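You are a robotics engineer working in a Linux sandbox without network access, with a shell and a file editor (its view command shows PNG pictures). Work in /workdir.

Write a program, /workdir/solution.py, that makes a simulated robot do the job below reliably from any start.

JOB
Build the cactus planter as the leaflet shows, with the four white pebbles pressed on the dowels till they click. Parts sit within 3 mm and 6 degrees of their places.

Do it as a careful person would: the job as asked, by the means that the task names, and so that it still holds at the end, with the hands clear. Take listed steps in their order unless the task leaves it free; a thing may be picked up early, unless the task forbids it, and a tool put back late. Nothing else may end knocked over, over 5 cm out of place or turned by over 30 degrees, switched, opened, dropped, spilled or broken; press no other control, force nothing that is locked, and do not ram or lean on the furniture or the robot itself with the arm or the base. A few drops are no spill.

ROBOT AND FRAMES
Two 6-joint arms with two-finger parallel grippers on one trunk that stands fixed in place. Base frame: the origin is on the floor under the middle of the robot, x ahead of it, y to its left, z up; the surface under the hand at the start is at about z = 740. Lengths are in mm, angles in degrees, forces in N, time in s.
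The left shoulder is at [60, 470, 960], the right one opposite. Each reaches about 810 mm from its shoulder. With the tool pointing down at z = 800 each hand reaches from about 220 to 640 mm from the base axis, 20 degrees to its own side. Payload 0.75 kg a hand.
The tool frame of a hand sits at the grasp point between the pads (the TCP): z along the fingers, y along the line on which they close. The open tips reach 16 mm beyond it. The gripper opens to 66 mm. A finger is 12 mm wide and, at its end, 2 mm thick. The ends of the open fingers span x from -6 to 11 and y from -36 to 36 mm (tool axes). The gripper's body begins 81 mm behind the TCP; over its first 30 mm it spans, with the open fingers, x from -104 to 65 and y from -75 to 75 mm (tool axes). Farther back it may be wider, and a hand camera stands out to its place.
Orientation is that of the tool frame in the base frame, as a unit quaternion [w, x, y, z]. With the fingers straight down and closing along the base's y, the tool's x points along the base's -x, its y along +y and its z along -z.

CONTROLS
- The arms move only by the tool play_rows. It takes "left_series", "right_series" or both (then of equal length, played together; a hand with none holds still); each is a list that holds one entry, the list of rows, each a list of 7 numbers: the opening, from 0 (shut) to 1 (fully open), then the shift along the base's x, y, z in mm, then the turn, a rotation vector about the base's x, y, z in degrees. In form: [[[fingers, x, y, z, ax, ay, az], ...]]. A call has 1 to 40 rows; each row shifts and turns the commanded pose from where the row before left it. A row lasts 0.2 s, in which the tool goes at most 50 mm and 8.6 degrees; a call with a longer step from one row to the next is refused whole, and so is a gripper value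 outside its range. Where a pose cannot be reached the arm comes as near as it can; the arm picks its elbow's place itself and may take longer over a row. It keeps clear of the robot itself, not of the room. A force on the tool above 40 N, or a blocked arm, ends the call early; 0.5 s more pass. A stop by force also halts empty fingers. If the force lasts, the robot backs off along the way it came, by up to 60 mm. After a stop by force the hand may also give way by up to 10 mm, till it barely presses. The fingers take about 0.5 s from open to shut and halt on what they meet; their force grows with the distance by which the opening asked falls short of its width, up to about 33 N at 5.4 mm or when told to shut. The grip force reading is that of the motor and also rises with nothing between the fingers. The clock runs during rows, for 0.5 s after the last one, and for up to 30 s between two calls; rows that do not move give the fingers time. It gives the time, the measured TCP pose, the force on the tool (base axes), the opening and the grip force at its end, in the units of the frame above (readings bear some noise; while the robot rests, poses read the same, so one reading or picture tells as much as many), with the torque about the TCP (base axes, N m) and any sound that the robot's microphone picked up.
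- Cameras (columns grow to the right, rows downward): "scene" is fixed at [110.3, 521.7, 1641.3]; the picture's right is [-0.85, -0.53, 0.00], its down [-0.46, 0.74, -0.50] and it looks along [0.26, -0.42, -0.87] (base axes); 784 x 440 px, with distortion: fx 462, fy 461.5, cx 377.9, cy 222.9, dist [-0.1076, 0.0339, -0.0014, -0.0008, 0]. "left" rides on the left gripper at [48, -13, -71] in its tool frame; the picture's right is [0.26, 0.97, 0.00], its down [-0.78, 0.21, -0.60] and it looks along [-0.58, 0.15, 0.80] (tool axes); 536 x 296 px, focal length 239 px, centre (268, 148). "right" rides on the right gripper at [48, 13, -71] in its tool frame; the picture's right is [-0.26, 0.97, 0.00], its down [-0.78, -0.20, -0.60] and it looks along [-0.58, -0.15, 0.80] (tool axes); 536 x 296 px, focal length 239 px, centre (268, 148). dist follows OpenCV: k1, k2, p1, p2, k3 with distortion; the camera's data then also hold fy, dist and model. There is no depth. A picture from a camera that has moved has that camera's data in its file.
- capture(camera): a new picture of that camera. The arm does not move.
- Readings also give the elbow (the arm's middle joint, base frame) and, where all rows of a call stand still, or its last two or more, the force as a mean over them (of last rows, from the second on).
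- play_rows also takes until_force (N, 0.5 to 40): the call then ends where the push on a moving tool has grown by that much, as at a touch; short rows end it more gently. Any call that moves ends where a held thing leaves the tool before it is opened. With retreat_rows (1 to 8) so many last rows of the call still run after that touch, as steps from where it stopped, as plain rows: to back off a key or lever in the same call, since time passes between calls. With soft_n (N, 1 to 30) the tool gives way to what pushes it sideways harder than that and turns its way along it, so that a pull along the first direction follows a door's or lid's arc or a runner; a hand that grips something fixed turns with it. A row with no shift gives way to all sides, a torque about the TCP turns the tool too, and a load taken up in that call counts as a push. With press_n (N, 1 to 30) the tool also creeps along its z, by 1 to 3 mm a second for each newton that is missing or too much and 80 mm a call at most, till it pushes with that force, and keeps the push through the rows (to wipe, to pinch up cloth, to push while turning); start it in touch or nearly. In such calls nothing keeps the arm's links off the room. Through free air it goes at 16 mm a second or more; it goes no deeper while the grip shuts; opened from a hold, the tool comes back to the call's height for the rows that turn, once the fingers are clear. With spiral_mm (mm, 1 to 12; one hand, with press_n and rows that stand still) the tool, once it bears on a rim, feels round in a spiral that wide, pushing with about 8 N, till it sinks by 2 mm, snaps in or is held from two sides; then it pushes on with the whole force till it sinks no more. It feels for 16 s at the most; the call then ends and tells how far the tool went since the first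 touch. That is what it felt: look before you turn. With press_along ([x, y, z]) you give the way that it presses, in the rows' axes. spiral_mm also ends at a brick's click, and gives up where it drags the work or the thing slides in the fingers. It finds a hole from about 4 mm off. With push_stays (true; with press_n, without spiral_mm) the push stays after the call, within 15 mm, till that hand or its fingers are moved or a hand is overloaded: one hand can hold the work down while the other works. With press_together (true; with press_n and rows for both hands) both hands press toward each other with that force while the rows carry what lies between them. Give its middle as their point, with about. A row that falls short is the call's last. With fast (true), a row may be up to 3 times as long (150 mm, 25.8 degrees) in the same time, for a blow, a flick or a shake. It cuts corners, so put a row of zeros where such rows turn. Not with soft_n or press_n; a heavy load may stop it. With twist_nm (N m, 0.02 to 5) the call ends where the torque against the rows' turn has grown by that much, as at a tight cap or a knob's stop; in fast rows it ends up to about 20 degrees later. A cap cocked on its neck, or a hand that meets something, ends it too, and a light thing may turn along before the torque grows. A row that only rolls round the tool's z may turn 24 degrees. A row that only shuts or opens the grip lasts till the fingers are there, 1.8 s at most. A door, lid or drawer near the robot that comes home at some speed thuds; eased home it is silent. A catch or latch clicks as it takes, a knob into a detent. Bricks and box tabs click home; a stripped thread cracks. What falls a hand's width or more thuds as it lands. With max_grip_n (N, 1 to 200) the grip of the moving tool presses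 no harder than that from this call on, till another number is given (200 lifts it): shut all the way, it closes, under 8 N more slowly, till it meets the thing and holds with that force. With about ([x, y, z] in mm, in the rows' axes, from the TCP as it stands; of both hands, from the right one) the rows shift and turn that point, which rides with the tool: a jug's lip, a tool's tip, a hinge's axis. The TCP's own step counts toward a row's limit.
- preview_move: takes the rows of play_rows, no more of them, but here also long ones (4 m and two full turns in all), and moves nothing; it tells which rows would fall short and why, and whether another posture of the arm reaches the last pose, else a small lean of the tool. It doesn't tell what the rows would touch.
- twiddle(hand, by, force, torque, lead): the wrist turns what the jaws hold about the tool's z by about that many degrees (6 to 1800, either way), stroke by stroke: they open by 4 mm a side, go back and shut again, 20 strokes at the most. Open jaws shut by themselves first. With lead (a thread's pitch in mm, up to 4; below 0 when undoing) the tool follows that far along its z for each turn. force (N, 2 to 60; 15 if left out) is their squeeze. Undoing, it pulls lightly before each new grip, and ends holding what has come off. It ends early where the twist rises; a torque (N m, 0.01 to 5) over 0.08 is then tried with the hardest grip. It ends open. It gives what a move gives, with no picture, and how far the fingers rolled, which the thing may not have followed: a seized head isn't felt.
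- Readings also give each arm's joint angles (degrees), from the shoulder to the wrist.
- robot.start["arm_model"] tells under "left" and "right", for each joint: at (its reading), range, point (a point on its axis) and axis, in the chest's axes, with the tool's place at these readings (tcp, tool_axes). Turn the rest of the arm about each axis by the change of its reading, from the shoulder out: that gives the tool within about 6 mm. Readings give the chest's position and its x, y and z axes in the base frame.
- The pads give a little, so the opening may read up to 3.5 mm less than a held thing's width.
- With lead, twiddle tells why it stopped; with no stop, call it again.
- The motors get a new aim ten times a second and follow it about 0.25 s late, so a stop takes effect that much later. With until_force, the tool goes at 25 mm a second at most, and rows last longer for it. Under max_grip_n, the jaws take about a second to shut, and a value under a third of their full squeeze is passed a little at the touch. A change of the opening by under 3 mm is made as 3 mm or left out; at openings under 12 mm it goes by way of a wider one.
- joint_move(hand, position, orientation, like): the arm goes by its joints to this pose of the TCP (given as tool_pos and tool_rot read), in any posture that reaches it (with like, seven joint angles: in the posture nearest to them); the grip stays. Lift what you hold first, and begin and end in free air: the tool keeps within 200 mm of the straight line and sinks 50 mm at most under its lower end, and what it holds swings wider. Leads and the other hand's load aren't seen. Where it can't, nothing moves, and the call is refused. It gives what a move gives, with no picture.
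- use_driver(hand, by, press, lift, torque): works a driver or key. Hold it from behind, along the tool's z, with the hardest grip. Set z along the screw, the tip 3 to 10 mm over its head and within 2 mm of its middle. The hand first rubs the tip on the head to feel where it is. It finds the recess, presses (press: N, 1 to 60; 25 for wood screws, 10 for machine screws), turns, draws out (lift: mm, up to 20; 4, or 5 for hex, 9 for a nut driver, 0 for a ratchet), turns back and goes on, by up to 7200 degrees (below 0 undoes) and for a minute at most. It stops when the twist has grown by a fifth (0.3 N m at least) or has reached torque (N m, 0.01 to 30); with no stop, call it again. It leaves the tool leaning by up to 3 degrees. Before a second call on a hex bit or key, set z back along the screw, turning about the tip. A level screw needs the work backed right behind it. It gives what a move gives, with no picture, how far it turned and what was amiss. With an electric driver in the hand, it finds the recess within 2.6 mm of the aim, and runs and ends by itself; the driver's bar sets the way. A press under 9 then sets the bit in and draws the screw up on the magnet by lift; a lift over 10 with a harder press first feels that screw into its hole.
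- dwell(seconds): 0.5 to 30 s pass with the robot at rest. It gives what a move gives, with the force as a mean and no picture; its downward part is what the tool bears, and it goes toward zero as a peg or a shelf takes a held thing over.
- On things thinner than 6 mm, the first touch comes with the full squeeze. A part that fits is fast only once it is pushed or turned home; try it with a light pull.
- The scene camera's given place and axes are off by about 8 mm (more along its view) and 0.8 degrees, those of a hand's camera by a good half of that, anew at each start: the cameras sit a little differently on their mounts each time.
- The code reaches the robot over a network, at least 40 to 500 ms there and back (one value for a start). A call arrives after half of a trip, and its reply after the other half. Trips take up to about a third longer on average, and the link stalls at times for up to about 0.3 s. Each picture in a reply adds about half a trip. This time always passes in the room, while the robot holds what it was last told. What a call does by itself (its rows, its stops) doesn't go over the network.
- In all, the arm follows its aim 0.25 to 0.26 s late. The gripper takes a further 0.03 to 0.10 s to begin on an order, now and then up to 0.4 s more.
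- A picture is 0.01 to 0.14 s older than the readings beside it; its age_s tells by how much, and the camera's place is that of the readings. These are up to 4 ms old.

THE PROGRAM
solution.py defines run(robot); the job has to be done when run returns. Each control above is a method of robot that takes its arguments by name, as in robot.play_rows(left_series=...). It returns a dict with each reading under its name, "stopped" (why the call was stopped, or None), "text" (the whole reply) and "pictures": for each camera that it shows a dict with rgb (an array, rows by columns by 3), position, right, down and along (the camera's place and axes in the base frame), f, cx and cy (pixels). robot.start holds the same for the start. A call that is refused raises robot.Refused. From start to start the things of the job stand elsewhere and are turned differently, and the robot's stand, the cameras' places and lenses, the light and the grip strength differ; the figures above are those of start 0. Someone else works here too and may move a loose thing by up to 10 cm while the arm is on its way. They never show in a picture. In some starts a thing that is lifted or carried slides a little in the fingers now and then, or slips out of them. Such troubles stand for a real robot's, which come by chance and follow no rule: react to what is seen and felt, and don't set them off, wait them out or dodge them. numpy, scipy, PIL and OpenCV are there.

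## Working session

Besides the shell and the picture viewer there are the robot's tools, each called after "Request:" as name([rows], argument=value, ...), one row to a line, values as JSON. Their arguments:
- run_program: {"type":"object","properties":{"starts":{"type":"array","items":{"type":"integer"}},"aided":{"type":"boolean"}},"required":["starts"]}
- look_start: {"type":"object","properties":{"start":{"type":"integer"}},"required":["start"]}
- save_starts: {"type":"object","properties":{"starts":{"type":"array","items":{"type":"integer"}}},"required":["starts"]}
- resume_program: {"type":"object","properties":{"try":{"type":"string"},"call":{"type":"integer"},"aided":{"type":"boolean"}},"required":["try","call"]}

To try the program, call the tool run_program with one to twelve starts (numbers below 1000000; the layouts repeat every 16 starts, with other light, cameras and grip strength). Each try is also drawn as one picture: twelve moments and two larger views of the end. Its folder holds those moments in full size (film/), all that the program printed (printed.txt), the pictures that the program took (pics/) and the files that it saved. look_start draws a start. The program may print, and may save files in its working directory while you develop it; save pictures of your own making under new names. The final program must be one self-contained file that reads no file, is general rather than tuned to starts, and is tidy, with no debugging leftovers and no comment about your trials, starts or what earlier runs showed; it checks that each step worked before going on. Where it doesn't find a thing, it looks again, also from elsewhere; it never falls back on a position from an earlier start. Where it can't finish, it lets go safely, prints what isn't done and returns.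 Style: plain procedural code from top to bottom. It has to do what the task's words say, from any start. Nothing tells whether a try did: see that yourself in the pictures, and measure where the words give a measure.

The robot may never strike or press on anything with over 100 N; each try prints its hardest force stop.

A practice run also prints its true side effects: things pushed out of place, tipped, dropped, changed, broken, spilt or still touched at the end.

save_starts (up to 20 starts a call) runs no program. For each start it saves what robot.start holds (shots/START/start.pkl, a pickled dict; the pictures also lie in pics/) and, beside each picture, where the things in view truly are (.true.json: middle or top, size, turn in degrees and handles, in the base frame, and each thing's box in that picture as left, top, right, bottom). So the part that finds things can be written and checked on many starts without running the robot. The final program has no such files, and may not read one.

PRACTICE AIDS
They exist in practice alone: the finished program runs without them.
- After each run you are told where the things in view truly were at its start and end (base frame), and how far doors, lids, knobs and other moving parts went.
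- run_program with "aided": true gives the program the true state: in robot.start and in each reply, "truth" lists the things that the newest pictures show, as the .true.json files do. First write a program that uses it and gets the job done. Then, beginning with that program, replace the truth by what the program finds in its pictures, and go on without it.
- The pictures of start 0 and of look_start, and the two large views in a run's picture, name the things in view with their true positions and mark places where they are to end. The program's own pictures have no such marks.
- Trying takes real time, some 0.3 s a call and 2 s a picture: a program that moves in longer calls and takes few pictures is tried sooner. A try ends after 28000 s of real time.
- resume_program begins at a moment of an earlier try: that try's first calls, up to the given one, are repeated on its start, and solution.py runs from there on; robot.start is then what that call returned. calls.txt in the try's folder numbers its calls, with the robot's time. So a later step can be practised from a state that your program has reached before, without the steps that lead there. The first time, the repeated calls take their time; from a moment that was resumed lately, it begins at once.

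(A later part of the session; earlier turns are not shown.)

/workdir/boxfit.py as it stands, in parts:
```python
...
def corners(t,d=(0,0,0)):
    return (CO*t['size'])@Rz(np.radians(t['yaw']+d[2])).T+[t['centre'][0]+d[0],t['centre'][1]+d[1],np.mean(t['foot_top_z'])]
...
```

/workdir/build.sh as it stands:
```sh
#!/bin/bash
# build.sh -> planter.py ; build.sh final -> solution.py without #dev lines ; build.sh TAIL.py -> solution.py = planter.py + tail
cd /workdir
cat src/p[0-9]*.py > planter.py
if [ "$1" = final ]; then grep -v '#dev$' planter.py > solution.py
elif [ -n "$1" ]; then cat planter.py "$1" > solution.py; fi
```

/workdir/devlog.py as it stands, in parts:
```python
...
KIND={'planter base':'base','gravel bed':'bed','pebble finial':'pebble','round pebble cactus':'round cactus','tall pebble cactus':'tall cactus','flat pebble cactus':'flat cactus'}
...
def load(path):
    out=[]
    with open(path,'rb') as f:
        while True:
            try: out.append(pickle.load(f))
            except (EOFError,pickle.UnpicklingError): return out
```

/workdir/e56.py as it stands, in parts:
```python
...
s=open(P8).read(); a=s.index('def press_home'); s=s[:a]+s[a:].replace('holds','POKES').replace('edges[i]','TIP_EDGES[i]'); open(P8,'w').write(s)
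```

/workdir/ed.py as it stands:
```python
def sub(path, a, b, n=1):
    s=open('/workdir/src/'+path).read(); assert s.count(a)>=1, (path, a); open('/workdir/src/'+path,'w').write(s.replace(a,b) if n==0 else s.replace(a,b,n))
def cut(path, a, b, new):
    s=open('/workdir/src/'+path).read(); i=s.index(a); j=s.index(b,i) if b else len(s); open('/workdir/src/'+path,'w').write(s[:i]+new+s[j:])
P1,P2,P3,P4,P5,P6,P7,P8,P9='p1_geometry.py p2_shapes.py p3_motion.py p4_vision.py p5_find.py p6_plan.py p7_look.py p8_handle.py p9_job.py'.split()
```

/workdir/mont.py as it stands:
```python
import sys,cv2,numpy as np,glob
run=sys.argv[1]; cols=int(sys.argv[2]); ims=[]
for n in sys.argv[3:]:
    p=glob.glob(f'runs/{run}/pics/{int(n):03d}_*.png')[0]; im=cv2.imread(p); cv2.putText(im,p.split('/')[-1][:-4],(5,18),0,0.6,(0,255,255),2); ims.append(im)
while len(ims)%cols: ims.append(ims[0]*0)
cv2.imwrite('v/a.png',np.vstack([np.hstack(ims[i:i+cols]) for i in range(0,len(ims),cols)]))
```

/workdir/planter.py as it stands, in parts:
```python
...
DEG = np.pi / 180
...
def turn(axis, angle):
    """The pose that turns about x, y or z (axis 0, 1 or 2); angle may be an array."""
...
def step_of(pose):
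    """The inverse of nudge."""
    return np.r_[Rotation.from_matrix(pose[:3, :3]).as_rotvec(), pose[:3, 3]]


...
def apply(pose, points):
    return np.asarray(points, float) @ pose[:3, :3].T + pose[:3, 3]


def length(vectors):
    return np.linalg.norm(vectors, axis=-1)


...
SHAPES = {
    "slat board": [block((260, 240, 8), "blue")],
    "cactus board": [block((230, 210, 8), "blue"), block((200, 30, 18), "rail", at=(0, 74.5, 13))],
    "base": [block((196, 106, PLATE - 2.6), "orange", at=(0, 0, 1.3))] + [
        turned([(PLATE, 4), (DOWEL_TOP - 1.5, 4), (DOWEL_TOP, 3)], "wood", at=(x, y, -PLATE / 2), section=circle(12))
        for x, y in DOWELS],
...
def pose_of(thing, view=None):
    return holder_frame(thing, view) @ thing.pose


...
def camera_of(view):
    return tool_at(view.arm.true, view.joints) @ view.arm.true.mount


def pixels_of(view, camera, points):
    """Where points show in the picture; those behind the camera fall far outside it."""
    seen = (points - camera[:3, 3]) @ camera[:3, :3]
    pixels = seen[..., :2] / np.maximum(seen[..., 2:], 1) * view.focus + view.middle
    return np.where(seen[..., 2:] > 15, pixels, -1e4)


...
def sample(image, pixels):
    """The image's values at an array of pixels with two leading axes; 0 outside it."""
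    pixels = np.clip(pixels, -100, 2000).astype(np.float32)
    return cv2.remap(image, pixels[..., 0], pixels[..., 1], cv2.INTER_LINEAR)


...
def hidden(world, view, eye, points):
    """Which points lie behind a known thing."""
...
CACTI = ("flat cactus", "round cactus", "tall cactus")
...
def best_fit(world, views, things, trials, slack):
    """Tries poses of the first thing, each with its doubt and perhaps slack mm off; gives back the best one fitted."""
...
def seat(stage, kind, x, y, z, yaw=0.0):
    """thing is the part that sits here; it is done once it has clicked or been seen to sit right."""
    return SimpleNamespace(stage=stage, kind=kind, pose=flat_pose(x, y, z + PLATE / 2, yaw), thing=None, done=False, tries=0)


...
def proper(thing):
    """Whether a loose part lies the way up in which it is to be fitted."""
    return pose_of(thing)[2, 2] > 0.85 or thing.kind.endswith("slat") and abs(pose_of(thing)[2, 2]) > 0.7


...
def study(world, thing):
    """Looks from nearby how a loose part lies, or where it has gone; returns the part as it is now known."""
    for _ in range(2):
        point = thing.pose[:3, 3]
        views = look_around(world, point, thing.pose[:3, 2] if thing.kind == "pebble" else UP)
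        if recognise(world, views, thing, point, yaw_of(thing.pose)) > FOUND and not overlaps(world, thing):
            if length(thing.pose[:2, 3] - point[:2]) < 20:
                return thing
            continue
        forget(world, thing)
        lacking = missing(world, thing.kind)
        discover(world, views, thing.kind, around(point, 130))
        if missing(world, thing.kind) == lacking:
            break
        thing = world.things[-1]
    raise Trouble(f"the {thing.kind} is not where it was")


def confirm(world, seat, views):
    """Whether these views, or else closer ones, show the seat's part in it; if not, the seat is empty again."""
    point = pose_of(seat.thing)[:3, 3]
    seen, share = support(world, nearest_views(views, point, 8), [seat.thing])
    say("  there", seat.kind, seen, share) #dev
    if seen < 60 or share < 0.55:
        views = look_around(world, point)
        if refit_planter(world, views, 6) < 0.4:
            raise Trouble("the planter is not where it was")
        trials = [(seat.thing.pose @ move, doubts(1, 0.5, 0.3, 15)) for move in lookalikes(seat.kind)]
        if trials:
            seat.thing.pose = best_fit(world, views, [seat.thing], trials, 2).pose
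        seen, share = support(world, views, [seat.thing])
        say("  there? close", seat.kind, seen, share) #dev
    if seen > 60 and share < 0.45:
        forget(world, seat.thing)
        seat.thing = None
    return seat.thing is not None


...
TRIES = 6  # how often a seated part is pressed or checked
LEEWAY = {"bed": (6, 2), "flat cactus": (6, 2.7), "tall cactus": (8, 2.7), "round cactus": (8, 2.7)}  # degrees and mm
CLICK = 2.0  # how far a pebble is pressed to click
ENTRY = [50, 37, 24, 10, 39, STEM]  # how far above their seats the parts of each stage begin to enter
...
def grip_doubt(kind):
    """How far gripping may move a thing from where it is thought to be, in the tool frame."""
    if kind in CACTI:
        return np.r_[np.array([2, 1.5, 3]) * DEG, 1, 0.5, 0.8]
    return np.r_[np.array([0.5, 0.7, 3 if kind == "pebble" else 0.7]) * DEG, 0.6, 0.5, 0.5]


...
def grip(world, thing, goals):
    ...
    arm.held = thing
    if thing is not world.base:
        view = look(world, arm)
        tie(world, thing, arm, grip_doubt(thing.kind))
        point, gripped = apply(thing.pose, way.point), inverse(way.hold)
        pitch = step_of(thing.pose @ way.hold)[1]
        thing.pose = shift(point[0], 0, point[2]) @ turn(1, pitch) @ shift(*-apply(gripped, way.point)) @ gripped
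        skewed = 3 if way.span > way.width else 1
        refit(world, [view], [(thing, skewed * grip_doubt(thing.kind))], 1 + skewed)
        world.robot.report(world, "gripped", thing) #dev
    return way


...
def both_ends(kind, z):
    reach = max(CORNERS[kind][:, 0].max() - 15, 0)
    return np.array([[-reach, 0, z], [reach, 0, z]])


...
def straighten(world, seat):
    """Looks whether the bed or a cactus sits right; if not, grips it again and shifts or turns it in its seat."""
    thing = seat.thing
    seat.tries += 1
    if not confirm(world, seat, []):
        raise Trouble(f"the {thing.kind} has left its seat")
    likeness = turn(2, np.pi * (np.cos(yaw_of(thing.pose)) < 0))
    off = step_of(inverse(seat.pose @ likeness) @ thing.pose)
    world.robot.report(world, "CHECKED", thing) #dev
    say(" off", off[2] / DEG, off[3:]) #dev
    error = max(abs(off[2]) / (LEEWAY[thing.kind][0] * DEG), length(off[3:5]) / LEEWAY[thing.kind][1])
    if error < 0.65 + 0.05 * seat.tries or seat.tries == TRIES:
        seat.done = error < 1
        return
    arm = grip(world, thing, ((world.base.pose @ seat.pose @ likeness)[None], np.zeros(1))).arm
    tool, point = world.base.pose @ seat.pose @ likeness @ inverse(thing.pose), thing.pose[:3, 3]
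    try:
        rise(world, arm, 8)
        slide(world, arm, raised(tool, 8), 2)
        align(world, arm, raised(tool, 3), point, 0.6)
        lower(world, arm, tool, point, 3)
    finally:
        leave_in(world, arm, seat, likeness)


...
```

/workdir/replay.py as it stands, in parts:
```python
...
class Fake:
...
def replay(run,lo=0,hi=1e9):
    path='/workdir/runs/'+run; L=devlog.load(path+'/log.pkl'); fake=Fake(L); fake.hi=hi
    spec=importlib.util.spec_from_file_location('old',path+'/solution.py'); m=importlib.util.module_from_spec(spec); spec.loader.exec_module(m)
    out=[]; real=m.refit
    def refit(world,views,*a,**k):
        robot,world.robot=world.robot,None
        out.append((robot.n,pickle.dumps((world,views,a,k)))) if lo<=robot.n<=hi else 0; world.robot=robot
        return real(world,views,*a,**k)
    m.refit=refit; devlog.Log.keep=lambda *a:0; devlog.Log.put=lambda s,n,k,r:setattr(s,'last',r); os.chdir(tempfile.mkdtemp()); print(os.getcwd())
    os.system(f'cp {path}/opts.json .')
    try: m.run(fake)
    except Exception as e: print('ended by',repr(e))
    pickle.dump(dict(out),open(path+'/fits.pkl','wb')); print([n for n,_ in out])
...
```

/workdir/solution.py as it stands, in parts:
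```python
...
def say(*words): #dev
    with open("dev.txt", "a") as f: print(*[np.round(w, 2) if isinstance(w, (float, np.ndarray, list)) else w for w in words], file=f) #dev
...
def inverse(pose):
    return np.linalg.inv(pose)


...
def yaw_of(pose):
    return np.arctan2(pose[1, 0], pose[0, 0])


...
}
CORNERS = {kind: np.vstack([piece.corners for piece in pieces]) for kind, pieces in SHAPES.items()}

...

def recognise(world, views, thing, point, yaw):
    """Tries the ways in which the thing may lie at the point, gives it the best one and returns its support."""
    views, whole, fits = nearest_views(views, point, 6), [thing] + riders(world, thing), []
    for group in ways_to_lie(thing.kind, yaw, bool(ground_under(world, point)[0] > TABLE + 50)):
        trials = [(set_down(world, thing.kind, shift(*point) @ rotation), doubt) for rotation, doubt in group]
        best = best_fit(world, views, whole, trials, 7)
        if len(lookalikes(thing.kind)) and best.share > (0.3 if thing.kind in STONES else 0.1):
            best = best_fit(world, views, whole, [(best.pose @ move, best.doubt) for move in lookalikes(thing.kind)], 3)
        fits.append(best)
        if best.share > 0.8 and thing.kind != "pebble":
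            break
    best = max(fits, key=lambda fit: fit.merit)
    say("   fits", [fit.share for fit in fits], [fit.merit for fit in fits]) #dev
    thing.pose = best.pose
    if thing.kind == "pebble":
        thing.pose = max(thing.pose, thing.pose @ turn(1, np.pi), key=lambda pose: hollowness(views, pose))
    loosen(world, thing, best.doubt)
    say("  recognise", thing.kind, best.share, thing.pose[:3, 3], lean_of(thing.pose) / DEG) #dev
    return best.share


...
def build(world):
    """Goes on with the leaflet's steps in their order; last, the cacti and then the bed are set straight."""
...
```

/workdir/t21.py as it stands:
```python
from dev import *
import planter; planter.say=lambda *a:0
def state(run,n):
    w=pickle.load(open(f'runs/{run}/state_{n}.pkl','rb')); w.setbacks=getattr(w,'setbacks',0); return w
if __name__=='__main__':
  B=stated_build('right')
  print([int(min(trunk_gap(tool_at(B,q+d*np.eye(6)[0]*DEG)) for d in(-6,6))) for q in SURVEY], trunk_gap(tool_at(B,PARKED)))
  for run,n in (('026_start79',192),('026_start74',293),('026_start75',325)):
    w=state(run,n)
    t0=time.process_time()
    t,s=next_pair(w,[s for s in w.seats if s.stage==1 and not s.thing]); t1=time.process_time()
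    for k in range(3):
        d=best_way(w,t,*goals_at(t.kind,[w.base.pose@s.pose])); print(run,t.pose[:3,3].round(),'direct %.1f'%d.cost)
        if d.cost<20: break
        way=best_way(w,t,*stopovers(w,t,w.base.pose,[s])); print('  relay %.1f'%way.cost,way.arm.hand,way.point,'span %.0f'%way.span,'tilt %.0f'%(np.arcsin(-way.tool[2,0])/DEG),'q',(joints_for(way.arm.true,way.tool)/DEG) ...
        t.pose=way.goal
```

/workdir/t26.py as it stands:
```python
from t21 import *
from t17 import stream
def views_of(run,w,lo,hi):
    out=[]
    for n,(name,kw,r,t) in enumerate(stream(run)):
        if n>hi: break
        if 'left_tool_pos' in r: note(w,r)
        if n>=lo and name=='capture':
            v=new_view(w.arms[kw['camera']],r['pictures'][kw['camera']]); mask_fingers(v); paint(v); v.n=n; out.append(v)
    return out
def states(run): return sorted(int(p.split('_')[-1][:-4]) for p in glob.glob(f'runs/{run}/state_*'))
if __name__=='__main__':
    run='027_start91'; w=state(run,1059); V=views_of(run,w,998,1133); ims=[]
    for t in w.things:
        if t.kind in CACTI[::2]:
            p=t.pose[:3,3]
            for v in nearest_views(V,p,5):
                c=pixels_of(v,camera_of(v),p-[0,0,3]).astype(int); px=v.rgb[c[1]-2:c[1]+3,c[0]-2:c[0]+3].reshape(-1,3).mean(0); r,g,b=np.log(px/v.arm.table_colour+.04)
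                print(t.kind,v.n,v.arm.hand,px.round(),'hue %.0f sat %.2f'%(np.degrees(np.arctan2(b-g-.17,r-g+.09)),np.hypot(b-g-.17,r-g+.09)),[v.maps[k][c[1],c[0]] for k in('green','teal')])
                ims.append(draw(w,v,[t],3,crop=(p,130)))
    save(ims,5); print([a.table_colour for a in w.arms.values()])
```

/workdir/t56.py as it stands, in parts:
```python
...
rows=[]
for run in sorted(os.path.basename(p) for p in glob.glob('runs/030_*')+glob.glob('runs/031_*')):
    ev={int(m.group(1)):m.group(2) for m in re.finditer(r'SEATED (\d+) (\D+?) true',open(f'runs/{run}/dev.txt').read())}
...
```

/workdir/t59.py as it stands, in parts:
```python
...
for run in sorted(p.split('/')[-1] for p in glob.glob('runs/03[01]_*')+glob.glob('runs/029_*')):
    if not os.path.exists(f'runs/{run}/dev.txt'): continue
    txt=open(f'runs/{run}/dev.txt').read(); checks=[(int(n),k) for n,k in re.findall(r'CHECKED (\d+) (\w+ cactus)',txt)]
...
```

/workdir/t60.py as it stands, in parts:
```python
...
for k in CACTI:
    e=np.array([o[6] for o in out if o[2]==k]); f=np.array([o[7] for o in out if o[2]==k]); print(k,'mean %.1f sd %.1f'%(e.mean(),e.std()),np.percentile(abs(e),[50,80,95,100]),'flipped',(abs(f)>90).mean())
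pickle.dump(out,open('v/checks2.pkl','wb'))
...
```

View /workdir/v/a.png

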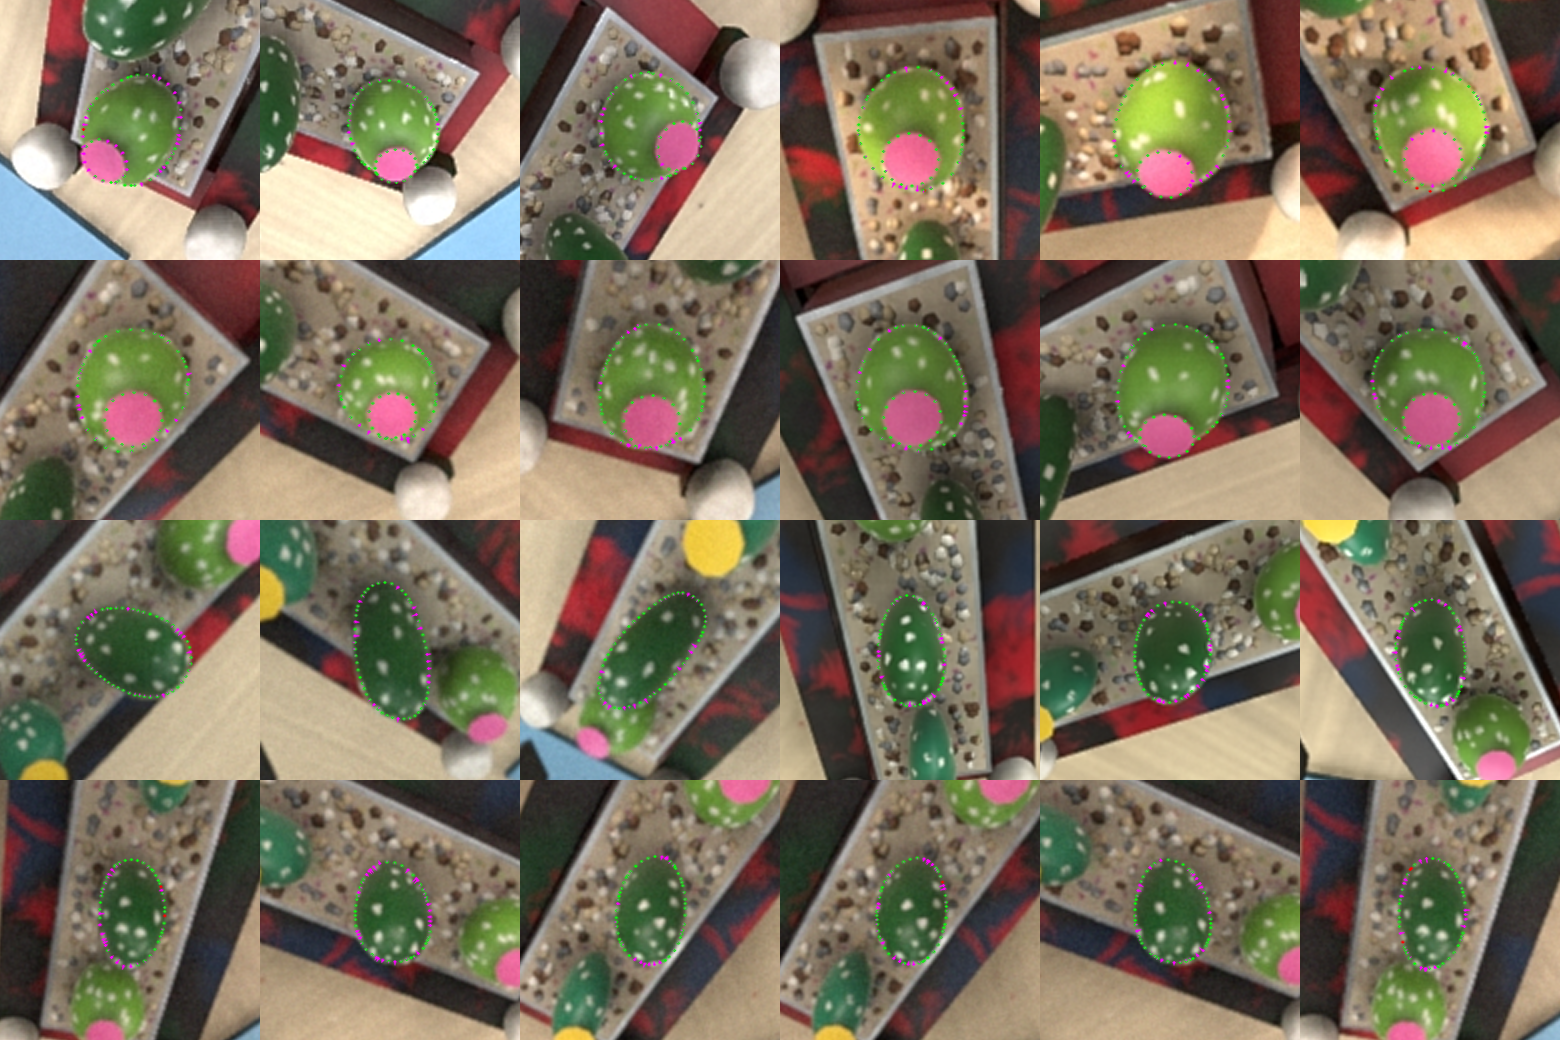

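```bash
cd /workdir && cat > t61.py <<'E'
from t26 import *
D=pickle.load(open('v/checks2.pkl','rb'))
def surface(k,NA=180,NZ=40):
    C=SHAPES[k][0]; h=C.corners[:,2].max(); A=np.arange(NA)*2*np.pi/NA; E=np.linspace(75,-25,NZ)*DEG
    d=np.dstack([np.cos(E)[:,None]*np.cos(A),np.cos(E)[:,None]*np.sin(A),np.sin(E)[:,None]+0*A])*np.ptp(C.corners,axis=0)
    r=np.where(d@C.planes[:,:3].T>0,-C.planes[:,3]/(d@C.planes[:,:3].T+1e-9),np.inf); P=d*r.min(-1)[...,None]; N=C.planes[r.argmin(-1),:3]
    return P,N
def unwrap(V,pose,P,N):
    S=0;W=0
    for v in V:
        cam=camera_of(v); X=apply(pose,P); ray=cam[:3,3]-X; f=((N@pose[:3,:3].T)*ray).sum(-1)/length(ray); px=pixels_of(v,cam,X)
        wt=np.maximum(f-.3,0)*sample(v.clear,px); S=S+sample(v.rgb,px)*wt[...,None]; W=W+wt
    return (S/(W[...,None]+1e-6)).astype(np.uint8)
if __name__=='__main__':
  cols=[]
  for k in CACTI:
    P,N=surface(k); rows=[]; seen=set()
    for run,n,kk,w,V,T,e,full in D:
        if kk==k and run not in seen and len(rows)<8:
            seen.add(run); th=[s for s in w.seats if s.kind==k][0].thing
            rows.append(cv2.resize(unwrap(V,pose_of(th)@turn(2,full*DEG),P,N),None,fx=2.8,fy=2.8))
    cols.append(np.vstack(rows))
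  cv2.imwrite('v/a.png',np.hstack(cols)[...,::-1])
E
time python t61.py
```

```text
real	0m0.764s
user	0m0.474s
sys	0m0.279s
```

View /workdir/v/a.png

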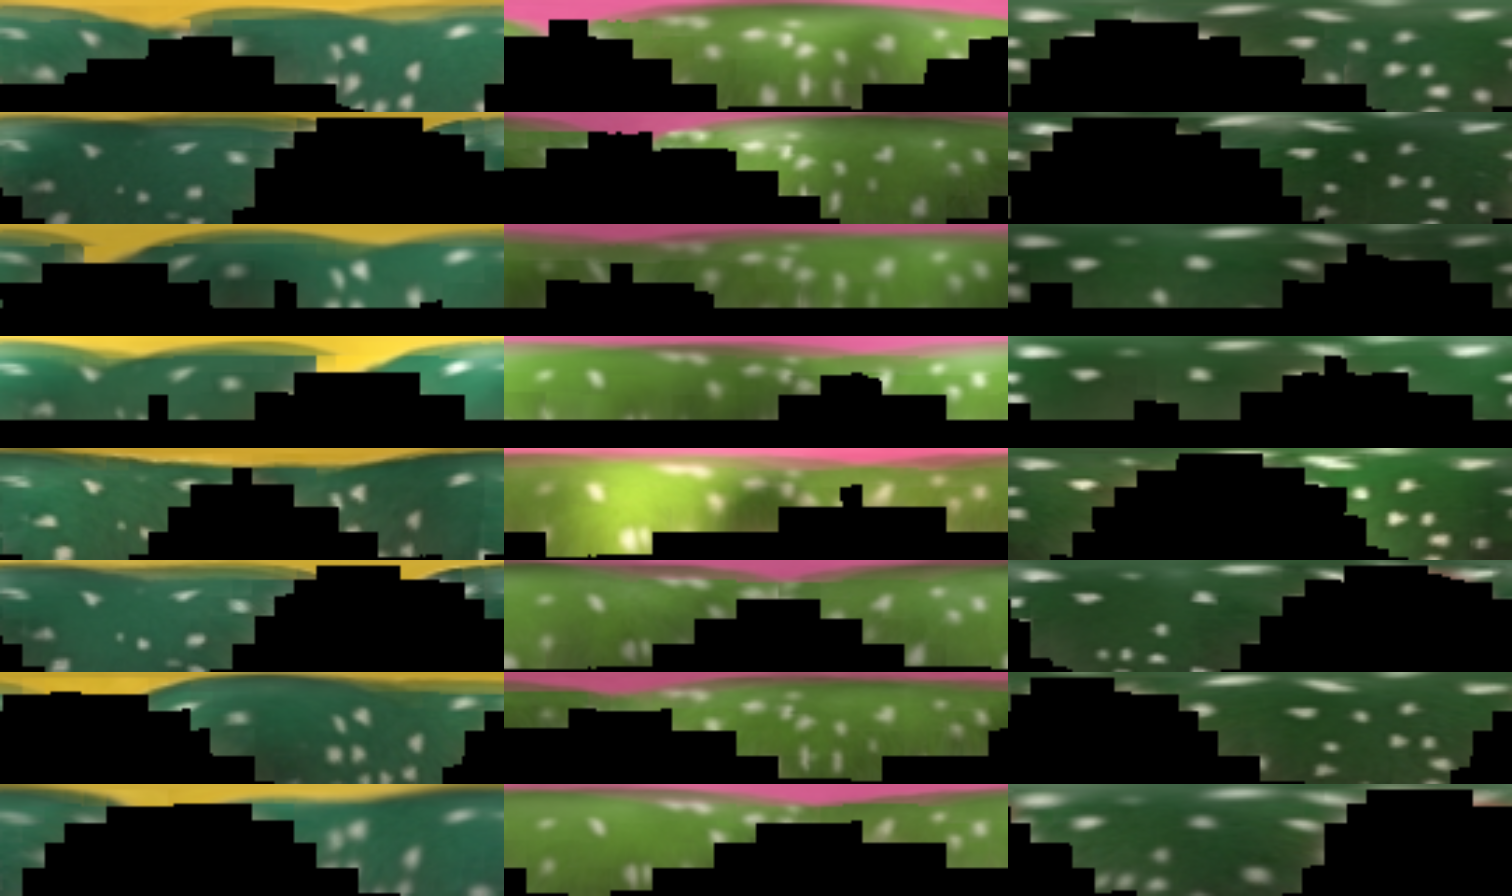

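```bash
cd /workdir && cat > t62.py <<'E'
from t61 import *
def pale(v):
    b=np.log(v.rgb.min(2).astype(np.float32)+10); return cv2.GaussianBlur(b,(0,0),1.0)-cv2.GaussianBlur(b,(0,0),3.5)
SP={}; ims=[]
for k in CACTI:
    P,N=surface(k,360,100); S=0;W=0
    for run,n,kk,w,V,T,e,full in D:
        if kk!=k: continue
        th=[s for s in w.seats if s.kind==k][0].thing; pose=pose_of(th)@turn(2,full*DEG)
        for v in V:
            cam=camera_of(v); X=apply(pose,P); ray=cam[:3,3]-X; f=((N@pose[:3,:3].T)*ray).sum(-1)/length(ray); px=pixels_of(v,cam,X)
            wt=np.maximum(f-.4,0)*sample(v.clear,px)*~hidden(w,v,cam[:3,3],(apply(pose_of(th),P)+ray*.015).reshape(-1,3)).reshape(f.shape); S=S+sample(pale(v),px)*wt; W=W+wt
    M=S/(W+.3); pts=P.reshape(-1,3); m=M.ravel().copy(); L=[]
    while m.max()>.05 and len(L)<30:
        i=m.argmax(); near=length(pts-pts[i])<1.3; wt=np.maximum(M.ravel()[near]-.5*m[i],0); L.append((*(pts[near].T@wt/wt.sum()),m[i],W.ravel()[i])); m[length(pts-pts[i])<2.8]=0
    SP[k]=np.array(L); print(k,len(L)); print(SP[k].round(2).T); ims.append(np.clip(M*600+60,0,255).astype(np.uint8))
pickle.dump(SP,open('v/spots.pkl','wb'))
E
time python t62.py
```

```text
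flat cactus 30
[[  5.73  -3.21  10.22  -8.27   6.73 -11.98 -13.29  -3.26  -4.46  -8.86  -7.23  13.91  12.38   5.7   11.74   0.92   1.57  -3.06   7.03  16.39  -8.66 -11.76   7.12  -2.82  -3.28   0.41  -2.41   2.01
   -4.77  -9.11]
 [  6.22  -6.91  -3.41   5.01  -7.44   5.66   1.42   8.69  -8.04  -7.08  -6.66   4.55   1.21  -7.72   5.99  -8.15   8.68  -8.05  -7.25  -2.65   7.3    5.64  -7.51  -7.35   8.66   2.79  -2.26  -2.32
   -8.    -7.  ]
 [ 14.05  11.94  15.8   14.56   3.51   0.86  11.27  -0.13   0.57   0.58   9.75   3.23  15.32  -5.94  -7.13  -7.33   1.91  -7.38   5.64  -7.64  -6.76  -7.78   1.4    9.9   -2.1   20.19  20.2   20.19
   -1.65  -1.67]
 [  0.65   0.61   0.6    0.59   0.56   0.55   0.54   0.52   0.51   0.5    0.48   0.48   0.43   0.39   0.35   0.33   0.33   0.26   0.21   0.21   0.2    0.2    0.18   0.15   0.14   0.11   0.1    0.1
    0.1    0.09]
 [  7.13   4.8   16.25  14.04   2.     1.52   6.04   2.34   1.24   1.23   4.34   2.38  22.77   0.54   0.7    0.47   2.55   0.45   2.17   0.35   0.59   0.43   1.84   4.54   1.11   3.97   2.34   5.49
    0.48   0.33]]
round cactus 30
[[  0.42   5.4  -12.21  -7.5   12.55 -12.1  -12.08 -13.72  11.69   7.48 -12.42  -7.2   10.72  -4.77  12.85  -8.74   6.97   0.29  -2.    -2.84  -9.04  -8.71  -9.6  -16.22 -13.75   0.31   7.32  15.03
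   -2.95   6.55]
 [-11.88  10.88   6.34 -11.56  -4.24   0.48  -7.49  -8.42  -8.52  -8.07  -4.29   5.71   5.41   7.05   6.77 -12.18 -12.93  14.59 -13.69  14.18  -4.01 -12.1   10.94  -2.31  -8.32  14.5  -12.94   0.35
   -2.87 -12.95]
 [  9.01   9.12   7.12   6.39   8.84  11.09   7.73   0.2    6.31  11.4   10.16  12.75   9.51  13.14   0.63  -0.27  -3.07  -0.11   2.19   0.05  12.97  -2.46   0.38  -3.18  -2.26  -2.29  -0.83  -4.11
   14.75  -5.14]
 [  0.54   0.53   0.5    0.5    0.49   0.49   0.47   0.43   0.43   0.41   0.41   0.41   0.38   0.35   0.35   0.35   0.34   0.34   0.33   0.31   0.29   0.27   0.26   0.22   0.14   0.12   0.1    0.1
    0.09   0.08]
 [ 17.02  12.79  12.19  15.78  17.51  31.52  16.06   3.71  17.55  38.18  16.74  29.87  14.72  29.74   2.11   4.21   0.5    2.6    4.67   2.43  35.25   0.41   2.14   0.19   0.39   0.2    0.62   0.08
   14.97   0.39]]
tall cactus 30
[[  5.53  -8.45  10.63  12.27  -7.18  -3.41   2.28   5.99   1.19  -3.7   -4.5    5.49  -3.91   7.08   5.47  -3.27  -7.72  11.54 -11.46   1.6    0.5    5.02  -8.4    0.28  -3.82   6.02   0.96   7.23
   -6.41   1.53]
 [  6.49  -4.21   0.03   0.89   5.55  -8.2   -7.63   1.86  -9.57   9.75   1.21  -2.4   -3.79  -7.96  -8.49  10.07  -7.7   -4.09   0.46  10.04   5.15   9.02  -7.28  -3.08   9.85  -8.28  -9.49  -7.84
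    5.34  10.09]
 [ 18.38  17.12  17.04   7.35  18.42  15.59  18.39  24.71   5.47   5.76  25.91  24.89  24.92  -3.52   5.04  -6.84   3.3   -5.16  -2.95  -4.95  24.79  -4.21  -6.54  26.54   3.61 -11.46   7.57  -5.64
   20.18  -2.9 ]
 [  0.77   0.73   0.7    0.7    0.7    0.66   0.64   0.64   0.64   0.61   0.61   0.6    0.6    0.59   0.58   0.52   0.51   0.5    0.48   0.43   0.29   0.28   0.27   0.27   0.25   0.23   0.14   0.14
    0.14   0.13]
 [  5.66   4.26   6.31   2.04   6.07   5.48   7.32  27.98   3.     2.6   25.53  29.92  23.44   1.38   3.33   0.83   1.23   1.05   0.56   0.67  25.94   0.49   0.2   51.22   2.44   0.23   3.2    1.24
   14.13   0.75]]
real	0m41.071s
user	0m36.772s
sys	0m4.247s
```

```bash
cd /workdir && cat > t63.py <<'E'
from t61 import *
SP=pickle.load(open('v/spots.pkl','rb'))
SPOTS={k:SP[k][(SP[k][:,3]>.33)&(SP[k][:,4]>1.2)][:15,:3].round(1) for k in CACTI}
def spot_scores(views,thing,spins):
    spots=SPOTS[thing.kind]; normals=spots/np.ptp(SHAPES[thing.kind][0].corners,axis=0)**2; normals/=length(normals)[:,None]; tot=0; W=0
    for v in views:
        cam=camera_of(v); poses=pose_of(thing,v)@turn(2,spins); R=np.swapaxes(poses[:,:3,:3],1,2)
        X=spots@R+poses[:,None,:3,3]; ray=cam[:3,3]-X; f=((normals@R)*ray).sum(-1)/length(ray); px=pixels_of(v,cam,X)
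        b=np.log(v.rgb.min(2).astype(np.float32)+10); sc=v.focus/length(ray).mean(); pale=cv2.GaussianBlur(b,(0,0),B1*sc)-cv2.GaussianBlur(b,(0,0),B2*sc)
        wt=np.maximum(f-F0,0)*sample(v.clear,px); tot=tot+(wt*sample(pale,px)).sum(1); W=W+wt.sum(1)
    return tot/(W+1)
if __name__=='__main__':
  spins=np.arange(-30,30.1,.5)*DEG
  for B1,B2,F0 in [(.6,2,.4),(.8,2,.4),(.4,1.5,.4),(.6,2,.2),(.6,2,.55)]:
    for k in CACTI:
        E=[];Q=[]
        for run,n,kk,w,V,T,e,full in D:
            if kk!=k: continue
            th=[s for s in w.seats if s.kind==k][0].thing; s=spot_scores(V,th,spins); E.append(e-spins[s.argmax()]/DEG); Q.append(s.max())
        E=np.array(E); print(B1,B2,F0,k,'mean %.1f sd %.1f'%(E.mean(),E.std()),np.percentile(abs(E),[50,80,95,100]),np.percentile(Q,[0,10,50]))
  for k in CACTI: print(k,[tuple(map(float,p)) for p in SPOTS[k]])
E
time python t63.py
```

```text
0.6 2 0.4 flat cactus mean 0.0 sd 0.9 [0.55 0.97 1.62 2.72] [0.33 0.35 0.39]
0.6 2 0.4 round cactus mean 0.1 sd 0.6 [0.41 0.85 1.08 1.95] [0.32 0.35 0.37]
0.6 2 0.4 tall cactus mean 0.2 sd 1.1 [0.73 1.3  2.17 3.24] [0.43 0.47 0.52]
0.8 2 0.4 flat cactus mean 0.1 sd 0.9 [0.6  0.97 1.62 2.22] [0.26 0.27 0.31]
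0.8 2 0.4 round cactus mean 0.2 sd 0.6 [0.41 0.85 1.08 1.95] [0.25 0.27 0.29]
0.8 2 0.4 tall cactus mean 0.2 sd 1.1 [0.56 1.3  2.17 3.24] [0.36 0.37 0.41]
0.4 1.5 0.4 flat cactus mean -0.1 sd 0.9 [0.55 1.   1.84 2.72] [0.3  0.31 0.37]
0.4 1.5 0.4 round cactus mean 0.1 sd 0.6 [0.41 0.85 1.08 1.95] [0.32 0.34 0.37]
0.4 1.5 0.4 tall cactus mean 0.3 sd 1.1 [0.56 1.33 2.41 2.74] [0.39 0.45 0.51]
0.6 2 0.2 flat cactus mean 0.0 sd 0.9 [0.5  1.21 1.5  2.22] [0.37 0.39 0.43]
0.6 2 0.2 round cactus mean 0.1 sd 0.6 [0.42 0.9  1.08 1.95] [0.31 0.34 0.37]
0.6 2 0.2 tall cactus mean 0.1 sd 1.0 [0.68 1.11 1.97 2.74] [0.46 0.49 0.55]
0.6 2 0.55 flat cactus mean 0.0 sd 0.9 [0.55 1.2  1.71 2.72] [0.2  0.21 0.3 ]
0.6 2 0.55 round cactus mean 0.2 sd 0.6 [0.41 0.85 1.31 1.95] [0.3  0.33 0.35]
0.6 2 0.55 tall cactus mean 0.3 sd 1.2 [0.73 1.54 2.41 3.24] [0.36 0.38 0.45]
flat cactus [(5.7, 6.2, 14.0), (-3.2, -6.9, 11.9), (10.2, -3.4, 15.8), (-8.3, 5.0, 14.6), (6.7, -7.4, 3.5), (-12.0, 5.7, 0.9), (-13.3, 1.4, 11.3), (-3.3, 8.7, -0.1), (-4.5, -8.0, 0.6), (-8.9, -7.1, 0.6), (-7.2, -6.7, 9.8), (13.9, 4.6, 3.2), (12.4, 1.2, 15.3)]
round cactus [(0.4, -11.9, 9.0), (5.4, 10.9, 9.1), (-12.2, 6.3, 7.1), (-7.5, -11.6, 6.4), (12.6, -4.2, 8.8), (-12.1, 0.5, 11.1), (-12.1, -7.5, 7.7), (-13.7, -8.4, 0.2), (11.7, -8.5, 6.3), (7.5, -8.1, 11.4), (-12.4, -4.3, 10.2), (-7.2, 5.7, 12.7), (10.7, 5.4, 9.5), (-4.8, 7.1, 13.1), (12.8, 6.8, 0.6)]
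tall cactus [(5.5, 6.5, 18.4), (-8.4, -4.2, 17.1), (10.6, 0.0, 17.0), (12.3, 0.9, 7.4), (-7.2, 5.5, 18.4), (-3.4, -8.2, 15.6), (2.3, -7.6, 18.4), (6.0, 1.9, 24.7), (1.2, -9.6, 5.5), (-3.7, 9.7, 5.8), (-4.5, 1.2, 25.9), (5.5, -2.4, 24.9), (-3.9, -3.8, 24.9), (7.1, -8.0, -3.5), (5.5, -8.5, 5.0)]
real	0m8.870s
user	0m8.307s
sys	0m0.551s
```

```bash
cd /workdir && cat > e59.py <<'E'
from ed import *
sub(P2,'''CORNERS = {kind''','''SPOTS = {  # the pale spots on the cacti
    "round cactus": [(0.4, -11.9, 9.0), (5.4, 10.9, 9.1), (-12.2, 6.3, 7.1), (-7.5, -11.6, 6.4), (12.6, -4.2, 8.8),
                     (-12.1, 0.5, 11.1), (-12.1, -7.5, 7.7), (-13.7, -8.4, 0.2), (11.7, -8.5, 6.3), (7.5, -8.1, 11.4),
                     (-12.4, -4.3, 10.2), (-7.2, 5.7, 12.7), (10.7, 5.4, 9.5), (-4.8, 7.1, 13.1), (12.8, 6.8, 0.6)],
    "tall cactus": [(5.5, 6.5, 18.4), (-8.4, -4.2, 17.1), (10.6, 0.0, 17.0), (12.3, 0.9, 7.4), (-7.2, 5.5, 18.4),
                    (-3.4, -8.2, 15.6), (2.3, -7.6, 18.4), (6.0, 1.9, 24.7), (1.2, -9.6, 5.5), (-3.7, 9.7, 5.8),
                    (-4.5, 1.2, 25.9), (5.5, -2.4, 24.9), (-3.9, -3.8, 24.9), (-7.7, -7.7, 3.3), (5.5, -8.5, 5.0)],
    "flat cactus": [(5.7, 6.2, 14.0), (-3.2, -6.9, 11.9), (10.2, -3.4, 15.8), (-8.3, 5.0, 14.6), (6.7, -7.4, 3.5),
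                    (-12.0, 5.7, 0.9), (-13.3, 1.4, 11.3), (-3.3, 8.7, -0.1), (-4.5, -8.0, 0.6), (-8.9, -7.1, 0.6),
                    (-7.2, -6.7, 9.8), (13.9, 4.6, 3.2), (12.4, 1.2, 15.3)],
}
CORNERS = {kind''')
sub(P5,'''def recognise(''','''def turn_to_spots(views, thing, most):
    """Turns a cactus about its stem, by at most so many degrees, if its spots then match pale places in the views."""
    if thing.kind not in CACTI:
        return
    spots, spins = np.array(SPOTS[thing.kind]), turn(2, np.arange(-most, most, 0.5) * DEG)
    normals = spots / np.ptp(SHAPES[thing.kind][0].corners, axis=0) ** 2
    places, normals = (points @ np.swapaxes(spins[:, :3, :3], 1, 2) for points in (spots, normals / length(normals)[:, None]))
    match, weight = np.zeros(len(spins)), 1
    for view in views:
        camera = inverse(pose_of(thing, view)) @ camera_of(view)
        rays, pixels = camera[:3, 3] - places, pixels_of(view, camera, places)
        light, scale = np.log(view.rgb.min(2) + np.float32(10)), view.focus / length(rays).mean()
        pale = cv2.GaussianBlur(light, (0, 0), 0.6 * scale) - cv2.GaussianBlur(light, (0, 0), 2 * scale)
        weights = np.maximum((normals * rays).sum(-1) / length(rays) - 0.3, 0) * sample(view.clear, pixels)
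        match, weight = match + (weights * sample(pale, pixels)).sum(1), weight + weights.sum(1)
    say("  spots", thing.kind, (match / weight).max(), yaw_of(spins[(match / weight).argmax()]) / DEG) #dev
    if (match / weight).max() > 0.2:
        thing.pose = thing.pose @ spins[(match / weight).argmax()]


def recognise(''')
E
grep -n "P2\|P5" ed.py; python e59.py && ./build.sh && cat > t64.py <<'E'
import sys,importlib.util,re,tempfile,copy as cp
from t26 import *
import devlog
from replay import Fake
class Done(BaseException): pass
out=[]
for run in sorted(p.split('/')[-1] for p in glob.glob('runs/031_*'))[int(sys.argv[1])::2]:
    path='/workdir/runs/'+run; txt=open(path+'/dev.txt').read(); G=[(int(n),k) for n,k in re.findall(r'gripped (\d+) (\w+ cactus)',txt)]
    if not G: continue
    L=devlog.load(path+'/log.pkl'); S=states(run)
    spec=importlib.util.spec_from_file_location('old',path+'/solution.py'); m=importlib.util.module_from_spec(spec); spec.loader.exec_module(m); m.say=lambda *a:0
    real,rec=m.refit,m.recognise
    def keep(tag,world,views,th):
        T={}
        for x in L[:f.i+1]:
            for t in x[2].get('truth',[]): T[devlog.KIND.get(t['name'],t['name'])]=t
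        world.robot=None; w,V,t=cp.deepcopy((world,views,th)); world.robot=f
        for v in V: v.maps={}
        out.append((run,f.i,tag,w,V,t,T))
    def refit(world,views,doubted,slack):
        r=real(world,views,doubted,slack); th=doubted[0][0]
        if th.kind in CACTI and th.holder is not None: keep('hand',world,views,th); raise Done
        return r
    def recognise(world,views,th,*a):
        r=rec(world,views,th,*a)
        if th.kind in CACTI: keep('study',world,views,th)
        return r
    m.refit,m.recognise=refit,recognise
    for s in sorted({max(x for x in S if x<n) for n,k in G}):
        w=state(run,s); f=Fake(L); f.hi=1e9; f.i=f.n=s; f.keep=f.report=lambda *a:0; w.robot=f
        try: m.build(w)
        except Done: pass
        except Exception as e: print(run,s,repr(e)[:80])
pickle.dump(out,open(f'v/hand{sys.argv[1]}.pkl','wb')); print(len(out))
E
(timeout 560 python t64.py 0 & timeout 560 python t64.py 1; wait)
```

```text
5:P1,P2,P3,P4,P5,P6,P7,P8,P9='p1_geometry.py p2_shapes.py p3_motion.py p4_vision.py p5_find.py p6_plan.py p7_look.py p8_handle.py p9_job.py'.split()
Traceback (most recent call last):
  File "/workdir/t64.py", line 29, in <module>
    for s in sorted({max(x for x in S if x<n) for n,k in G}):
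                     ~~~^^^^^^^^^^^^^^^^^^^^^
ValueError: max() iterable argument is empty
Traceback (most recent call last):
  File "/workdir/t64.py", line 29, in <module>
    for s in sorted({max(x for x in S if x<n) for n,k in G}):
                     ~~~^^^^^^^^^^^^^^^^^^^^^
ValueError: max() iterable argument is empty
```

```bash
cd /workdir && sed -i 's/for n,k in G}):/for n,k in G if n>S[0]}):/' t64.py && (timeout 560 python t64.py 0 & timeout 560 python t64.py 1; wait); cat > t65.py <<'E'
from t26 import *
import planter as P
D=pickle.load(open('v/hand0.pkl','rb'))+pickle.load(open('v/hand1.pkl','rb')); q=[]
P.say=lambda *a:q.append(a[2])
for tag in('study','hand'):
  for k in CACTI:
    R=[]
    for run,n,tg,w,V,th,T in D:
        if tg!=tag or th.kind!=k or not proper(th): continue
        off=(T['base']['yaw']-yaw_of(w.base.pose)/DEG+90)%180-90; err=lambda:(T[k]['yaw']-off-yaw_of(pose_of(th,V[0]))/DEG+180)%360-180
        a=err(); turn_to_spots(V,th,180 if tag=='study' else 25); R.append((a,err(),q[-1]))
    R=np.array(R); print(tag,k,len(R)); print(R[:,:2].T.round().astype(int)); print(R[:,2].round(2))
E
python t65.py
```

```text
27
42
study flat cactus 11
[[ 0  1  0 -2  1  1  1 -1  0 -1  1]
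 [ 0  0  0 -2  0  0  0 -1  0 -1  0]]
[0.38 0.39 0.36 0.38 0.35 0.48 0.27 0.41 0.44 0.37 0.45]
study round cactus 9
[[ 0  2 -3  1 -4  1 -7 -1 -1]
 [ 1  0  0  0  0  0  1 -1 -1]]
[0.35 0.32 0.32 0.34 0.36 0.34 0.33 0.35 0.37]
study tall cactus 9
[[-7 -8 -1  4  1  3  4 -6 -5]
 [ 0  1  0  0  1  1  1 -1 -2]]
[0.43 0.49 0.45 0.51 0.4  0.5  0.46 0.54 0.52]
hand flat cactus 12
[[ -1   1   0  -3  -2   1  -1  -2 -11   0  -4  -1]
 [  0   1   0  -1   0   1   0  -2 -11   0   0  -3]]
[0.26 0.13 0.2  0.21 0.23 0.3  0.24 0.17 0.09 0.17 0.26 0.21]
hand round cactus 12
[[-1  2  6  4  0  1 -1  0  1 -7 -1 -1]
 [ 1  0 -1  0 -1  0  1 -1  0  1 -1  0]]
[0.32 0.3  0.35 0.29 0.33 0.28 0.24 0.34 0.31 0.2  0.29 0.34]
hand tall cactus 12
[[-5 -9  0 -1  2  0  6  4 -7 -2 -7 -1]
 [-5  0 -1  0  2  0  7  4 -1  7 -2  0]]
[0.1  0.31 0.23 0.36 0.1  0.38 0.27 0.06 0.34 0.26 0.21 0.42]
```

```bash
cd /workdir && cat > e60.py <<'E'
from ed import *
sub(P7,'''            if length(thing.pose[:2, 3] - point[:2]) < 20:
                return thing
''','''            if length(thing.pose[:2, 3] - point[:2]) < 20:
                turn_to_spots(views, thing, 180)
                return thing
''')
sub(P7,'''            seat.thing.pose = best_fit(world, views, [seat.thing], trials, 2).pose
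''','''            seat.thing.pose = best_fit(world, views, [seat.thing], trials, 2).pose
        turn_to_spots(views, seat.thing, 180)
''')
sub(P8,'''        refit(world, [view], [(thing, skewed * grip_doubt(thing.kind))], 1 + skewed)
''','''        refit(world, [view], [(thing, skewed * grip_doubt(thing.kind))], 1 + skewed)
        turn_to_spots([view], thing, 15)
''')
sub(P8,'''LEEWAY = {"bed": (6, 2), "flat cactus": (6, 2.7), "tall cactus": (8, 2.7), "round cactus": (8, 2.7)}  # degrees and mm
''','''MOST_TURN, MOST_SHIFT = 6 * DEG, 2.2  # how far off the bed and the cacti may seem to sit
''')
sub(P8,'''    off = step_of(inverse(seat.pose @ likeness) @ thing.pose)
''','''    off, ends = inverse(seat.pose @ likeness) @ thing.pose, both_ends(thing.kind, 0)
''')
sub(P8,'''    say(" off", off[2] / DEG, off[3:]) #dev
    error = max(abs(off[2]) / (LEEWAY[thing.kind][0] * DEG), length(off[3:5]) / LEEWAY[thing.kind][1])
''','''    say(" off", yaw_of(off) / DEG, off[:3, 3]) #dev
    error = max(abs(yaw_of(off)) / MOST_TURN, length((apply(off, ends) - ends)[:, :2]).max() / MOST_SHIFT)
''')
E
python e60.py && ./build.sh && grep -n "LEEWAY" planter.py; cat stub.py | head -70; python mont.py 032_start161 4 $(ls runs/032_start161/pics | grep png | sed 's/_.*//' | sort -n | awk '$1>84' | head -0) 14 2>/dev/null; awk '$4=="joint_move"{printf "%s(%d) ", $1,$2}' runs/032_start161/calls.txt
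```

```text
"""planner-only run: ideal arm, perfect sight"""
from dev import *
import planter as P, sys, t, traceback
class Fake:
    class Refused(Exception): pass
    def __init__(s,w): s.w=w; s.n=0; s.t=0; s.aim={}; s.open={h:66. for h in HANDS}; s.gap=1e9; s.last={'left_ft_force':0,'right_ft_force':0}; s.ev=[]; s.click=False
    def keep(s,w): pass
    def report(s,w,word,th): s.ev.append(word[0]) if word in('FAILED',) else 0
    def reply(s):
        s.n+=1; r={'time':s.t,'stopped':None,'text':''}
        if s.click: r['heard']='click'; s.click=False
        for h,a in s.w.arms.items():
            q=joints_for(a.stated,s.aim[h]); q=q-a.lead; q=q-(aim_for(q)-q); T=tool_at(a.stated,q)
            r.update({h+'_tool_pos':T[:3,3],h+'_tool_rot':np.roll(Rotation.from_matrix(T[:3,:3]).as_quat(),1),h+'_gripper_width':s.open[h],h+'_ft_force':[0,0,0]})
        return r
    def joint_move(s,hand,position,orientation,like):
        s.aim[hand]=pose_from(Rotation.from_quat(np.roll(orientation,-1)).as_matrix(),position); s.t+=1; return s.reply()
    def play_rows(s,**k):
        (h,rows),=k.items(); h=h[:-7]
        for row in rows[0]:
            a=s.aim[h].copy(); a[:3,:3]=Rotation.from_rotvec(np.array(row[4:])*DEG).as_matrix()@a[:3,:3]; a[:3,3]+=row[1:4]; s.aim[h]=a; s.t+=.2
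            s.gap=min(s.gap,trunk_gap(a)+206); s.open[h]=row[0]*66 if row[0]>0 else s.width
        s.t+=1.2; return s.reply()
def run_one(n,verbose=False):
    w=t.saved(n); w=w[0] if isinstance(w,tuple) else w
    w.seats=leaflet(); w.setbacks=0; w.surveys=1; w.clicks=0; w.time=0; w.dice=np.random.default_rng(0); w.robot=F=Fake(w); log=[]
    for h,a in w.arms.items(): a.joints=PARKED.copy(); a.aim=aim_for(PARKED); a.lead=np.zeros(6); a.held=None; a.order=a.opening=66.; F.aim[h]=tool_at(a.stated,a.aim)
    def say(*a):
        if a[0] in('take','move part','TROUBLE',' no way with this hold','dragged'): log.append({'take':lambda:'%s%s%.0f'%(a[1][:2],a[2][0].upper(),a[4]),'move part':lambda:'>','TROUBLE':lambda:'!'+a[2],' no way with this hold':lambda:'NOWAY','dragged':lambda:''}[a[0]]())
    P.say=say; P.look=lambda w,a:(setattr(F,'t',F.t+1),None)[1]; P.refit=lambda *a:1.; P.support=lambda *a:(100,1.); P.check_hold=lambda *a:1.; P.find_base=lambda *a:0; P.best_fit=lambda *a:SimpleNamespace(share=0); P.wake=lambda w:0; P.new_world=lambda r:w
    P.survey=lambda w:setattr(w,'surveys',w.surveys+1)
    def confirm(w,s,v):
        if not v: P.look_around(w,pose_of(s.thing)[:3,3])
        return True
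    P.confirm=confirm
    def study_(w,th):
        P.look_around(w,th.pose[:3,3],th.pose[:3,2] if th.kind=='pebble' else UP); l=lean_of(th.pose)/DEG; p=th.pose
        if th.kind=='pebble':
            z=p[:3,2]; R=np.eye(4) if l<45 else turn(0,np.pi) if l>135 else turn(2,np.arctan2(z[1],z[0]))@turn(1,np.pi/2)
            th.pose=set_down(w,th.kind,shift(*p[:3,3])@R)
        elif th.kind.endswith('slat') and abs(p[2,2])<.95 and getattr(th,'put',0): th.pose=set_down(w,th.kind,flat_pose(*p[:3,3],yaw_of(p)))
        return th
    P.study=study_
    def bw(*a,**k):
        way=best_way(*a,**k); F.width=getattr(way,'width',0); return way
    P.best_way=bw
    def pd(w,a,g): a.held.put=1; return put_down(w,a,g)
    P.put_down=pd
    def push_(*a): F.click=True; push(*a)
    P.push=push_
    def ph(*a): F.width=0; press_home(*a)
    P.press_home=ph
    def st(w,s):
        if not s.tries and s.kind in('bed','tall cactus'): s.thing.pose=s.thing.pose@shift(2.5)
        straighten(w,s)
    P.straighten=st
    t0=time.process_time(); out=[]; P.print=lambda s:out.append(s) if not s.startswith('Look') else 0
    try: P.run(F)
    except Exception: out.append(traceback.format_exc()[-600:])
    print(n%16,' '.join(log)[:260],''.join(F.ev),'| wrist %.0f t %.0f cpu %.0f'%(F.gap,F.t,time.process_time()-t0),out[:2],flush=True)
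if __name__=='__main__':
    for n in sys.argv[1:]: run_one(32+int(n))
1(0) 2(1) 76(166) 110(230) 137(271) 159(317) 198(373) 239(435) 268(488) 309(550) 346(603) 349(611) 423(754) 457(808) 504(886) 533(925) 554(963) 589(1017) 610(1054) 640(1097) 660(1132) 690(1169) 712(1203) 901(1499) 1023(1684) 1065(1742) 1105(1796) 1164(1886) 
```

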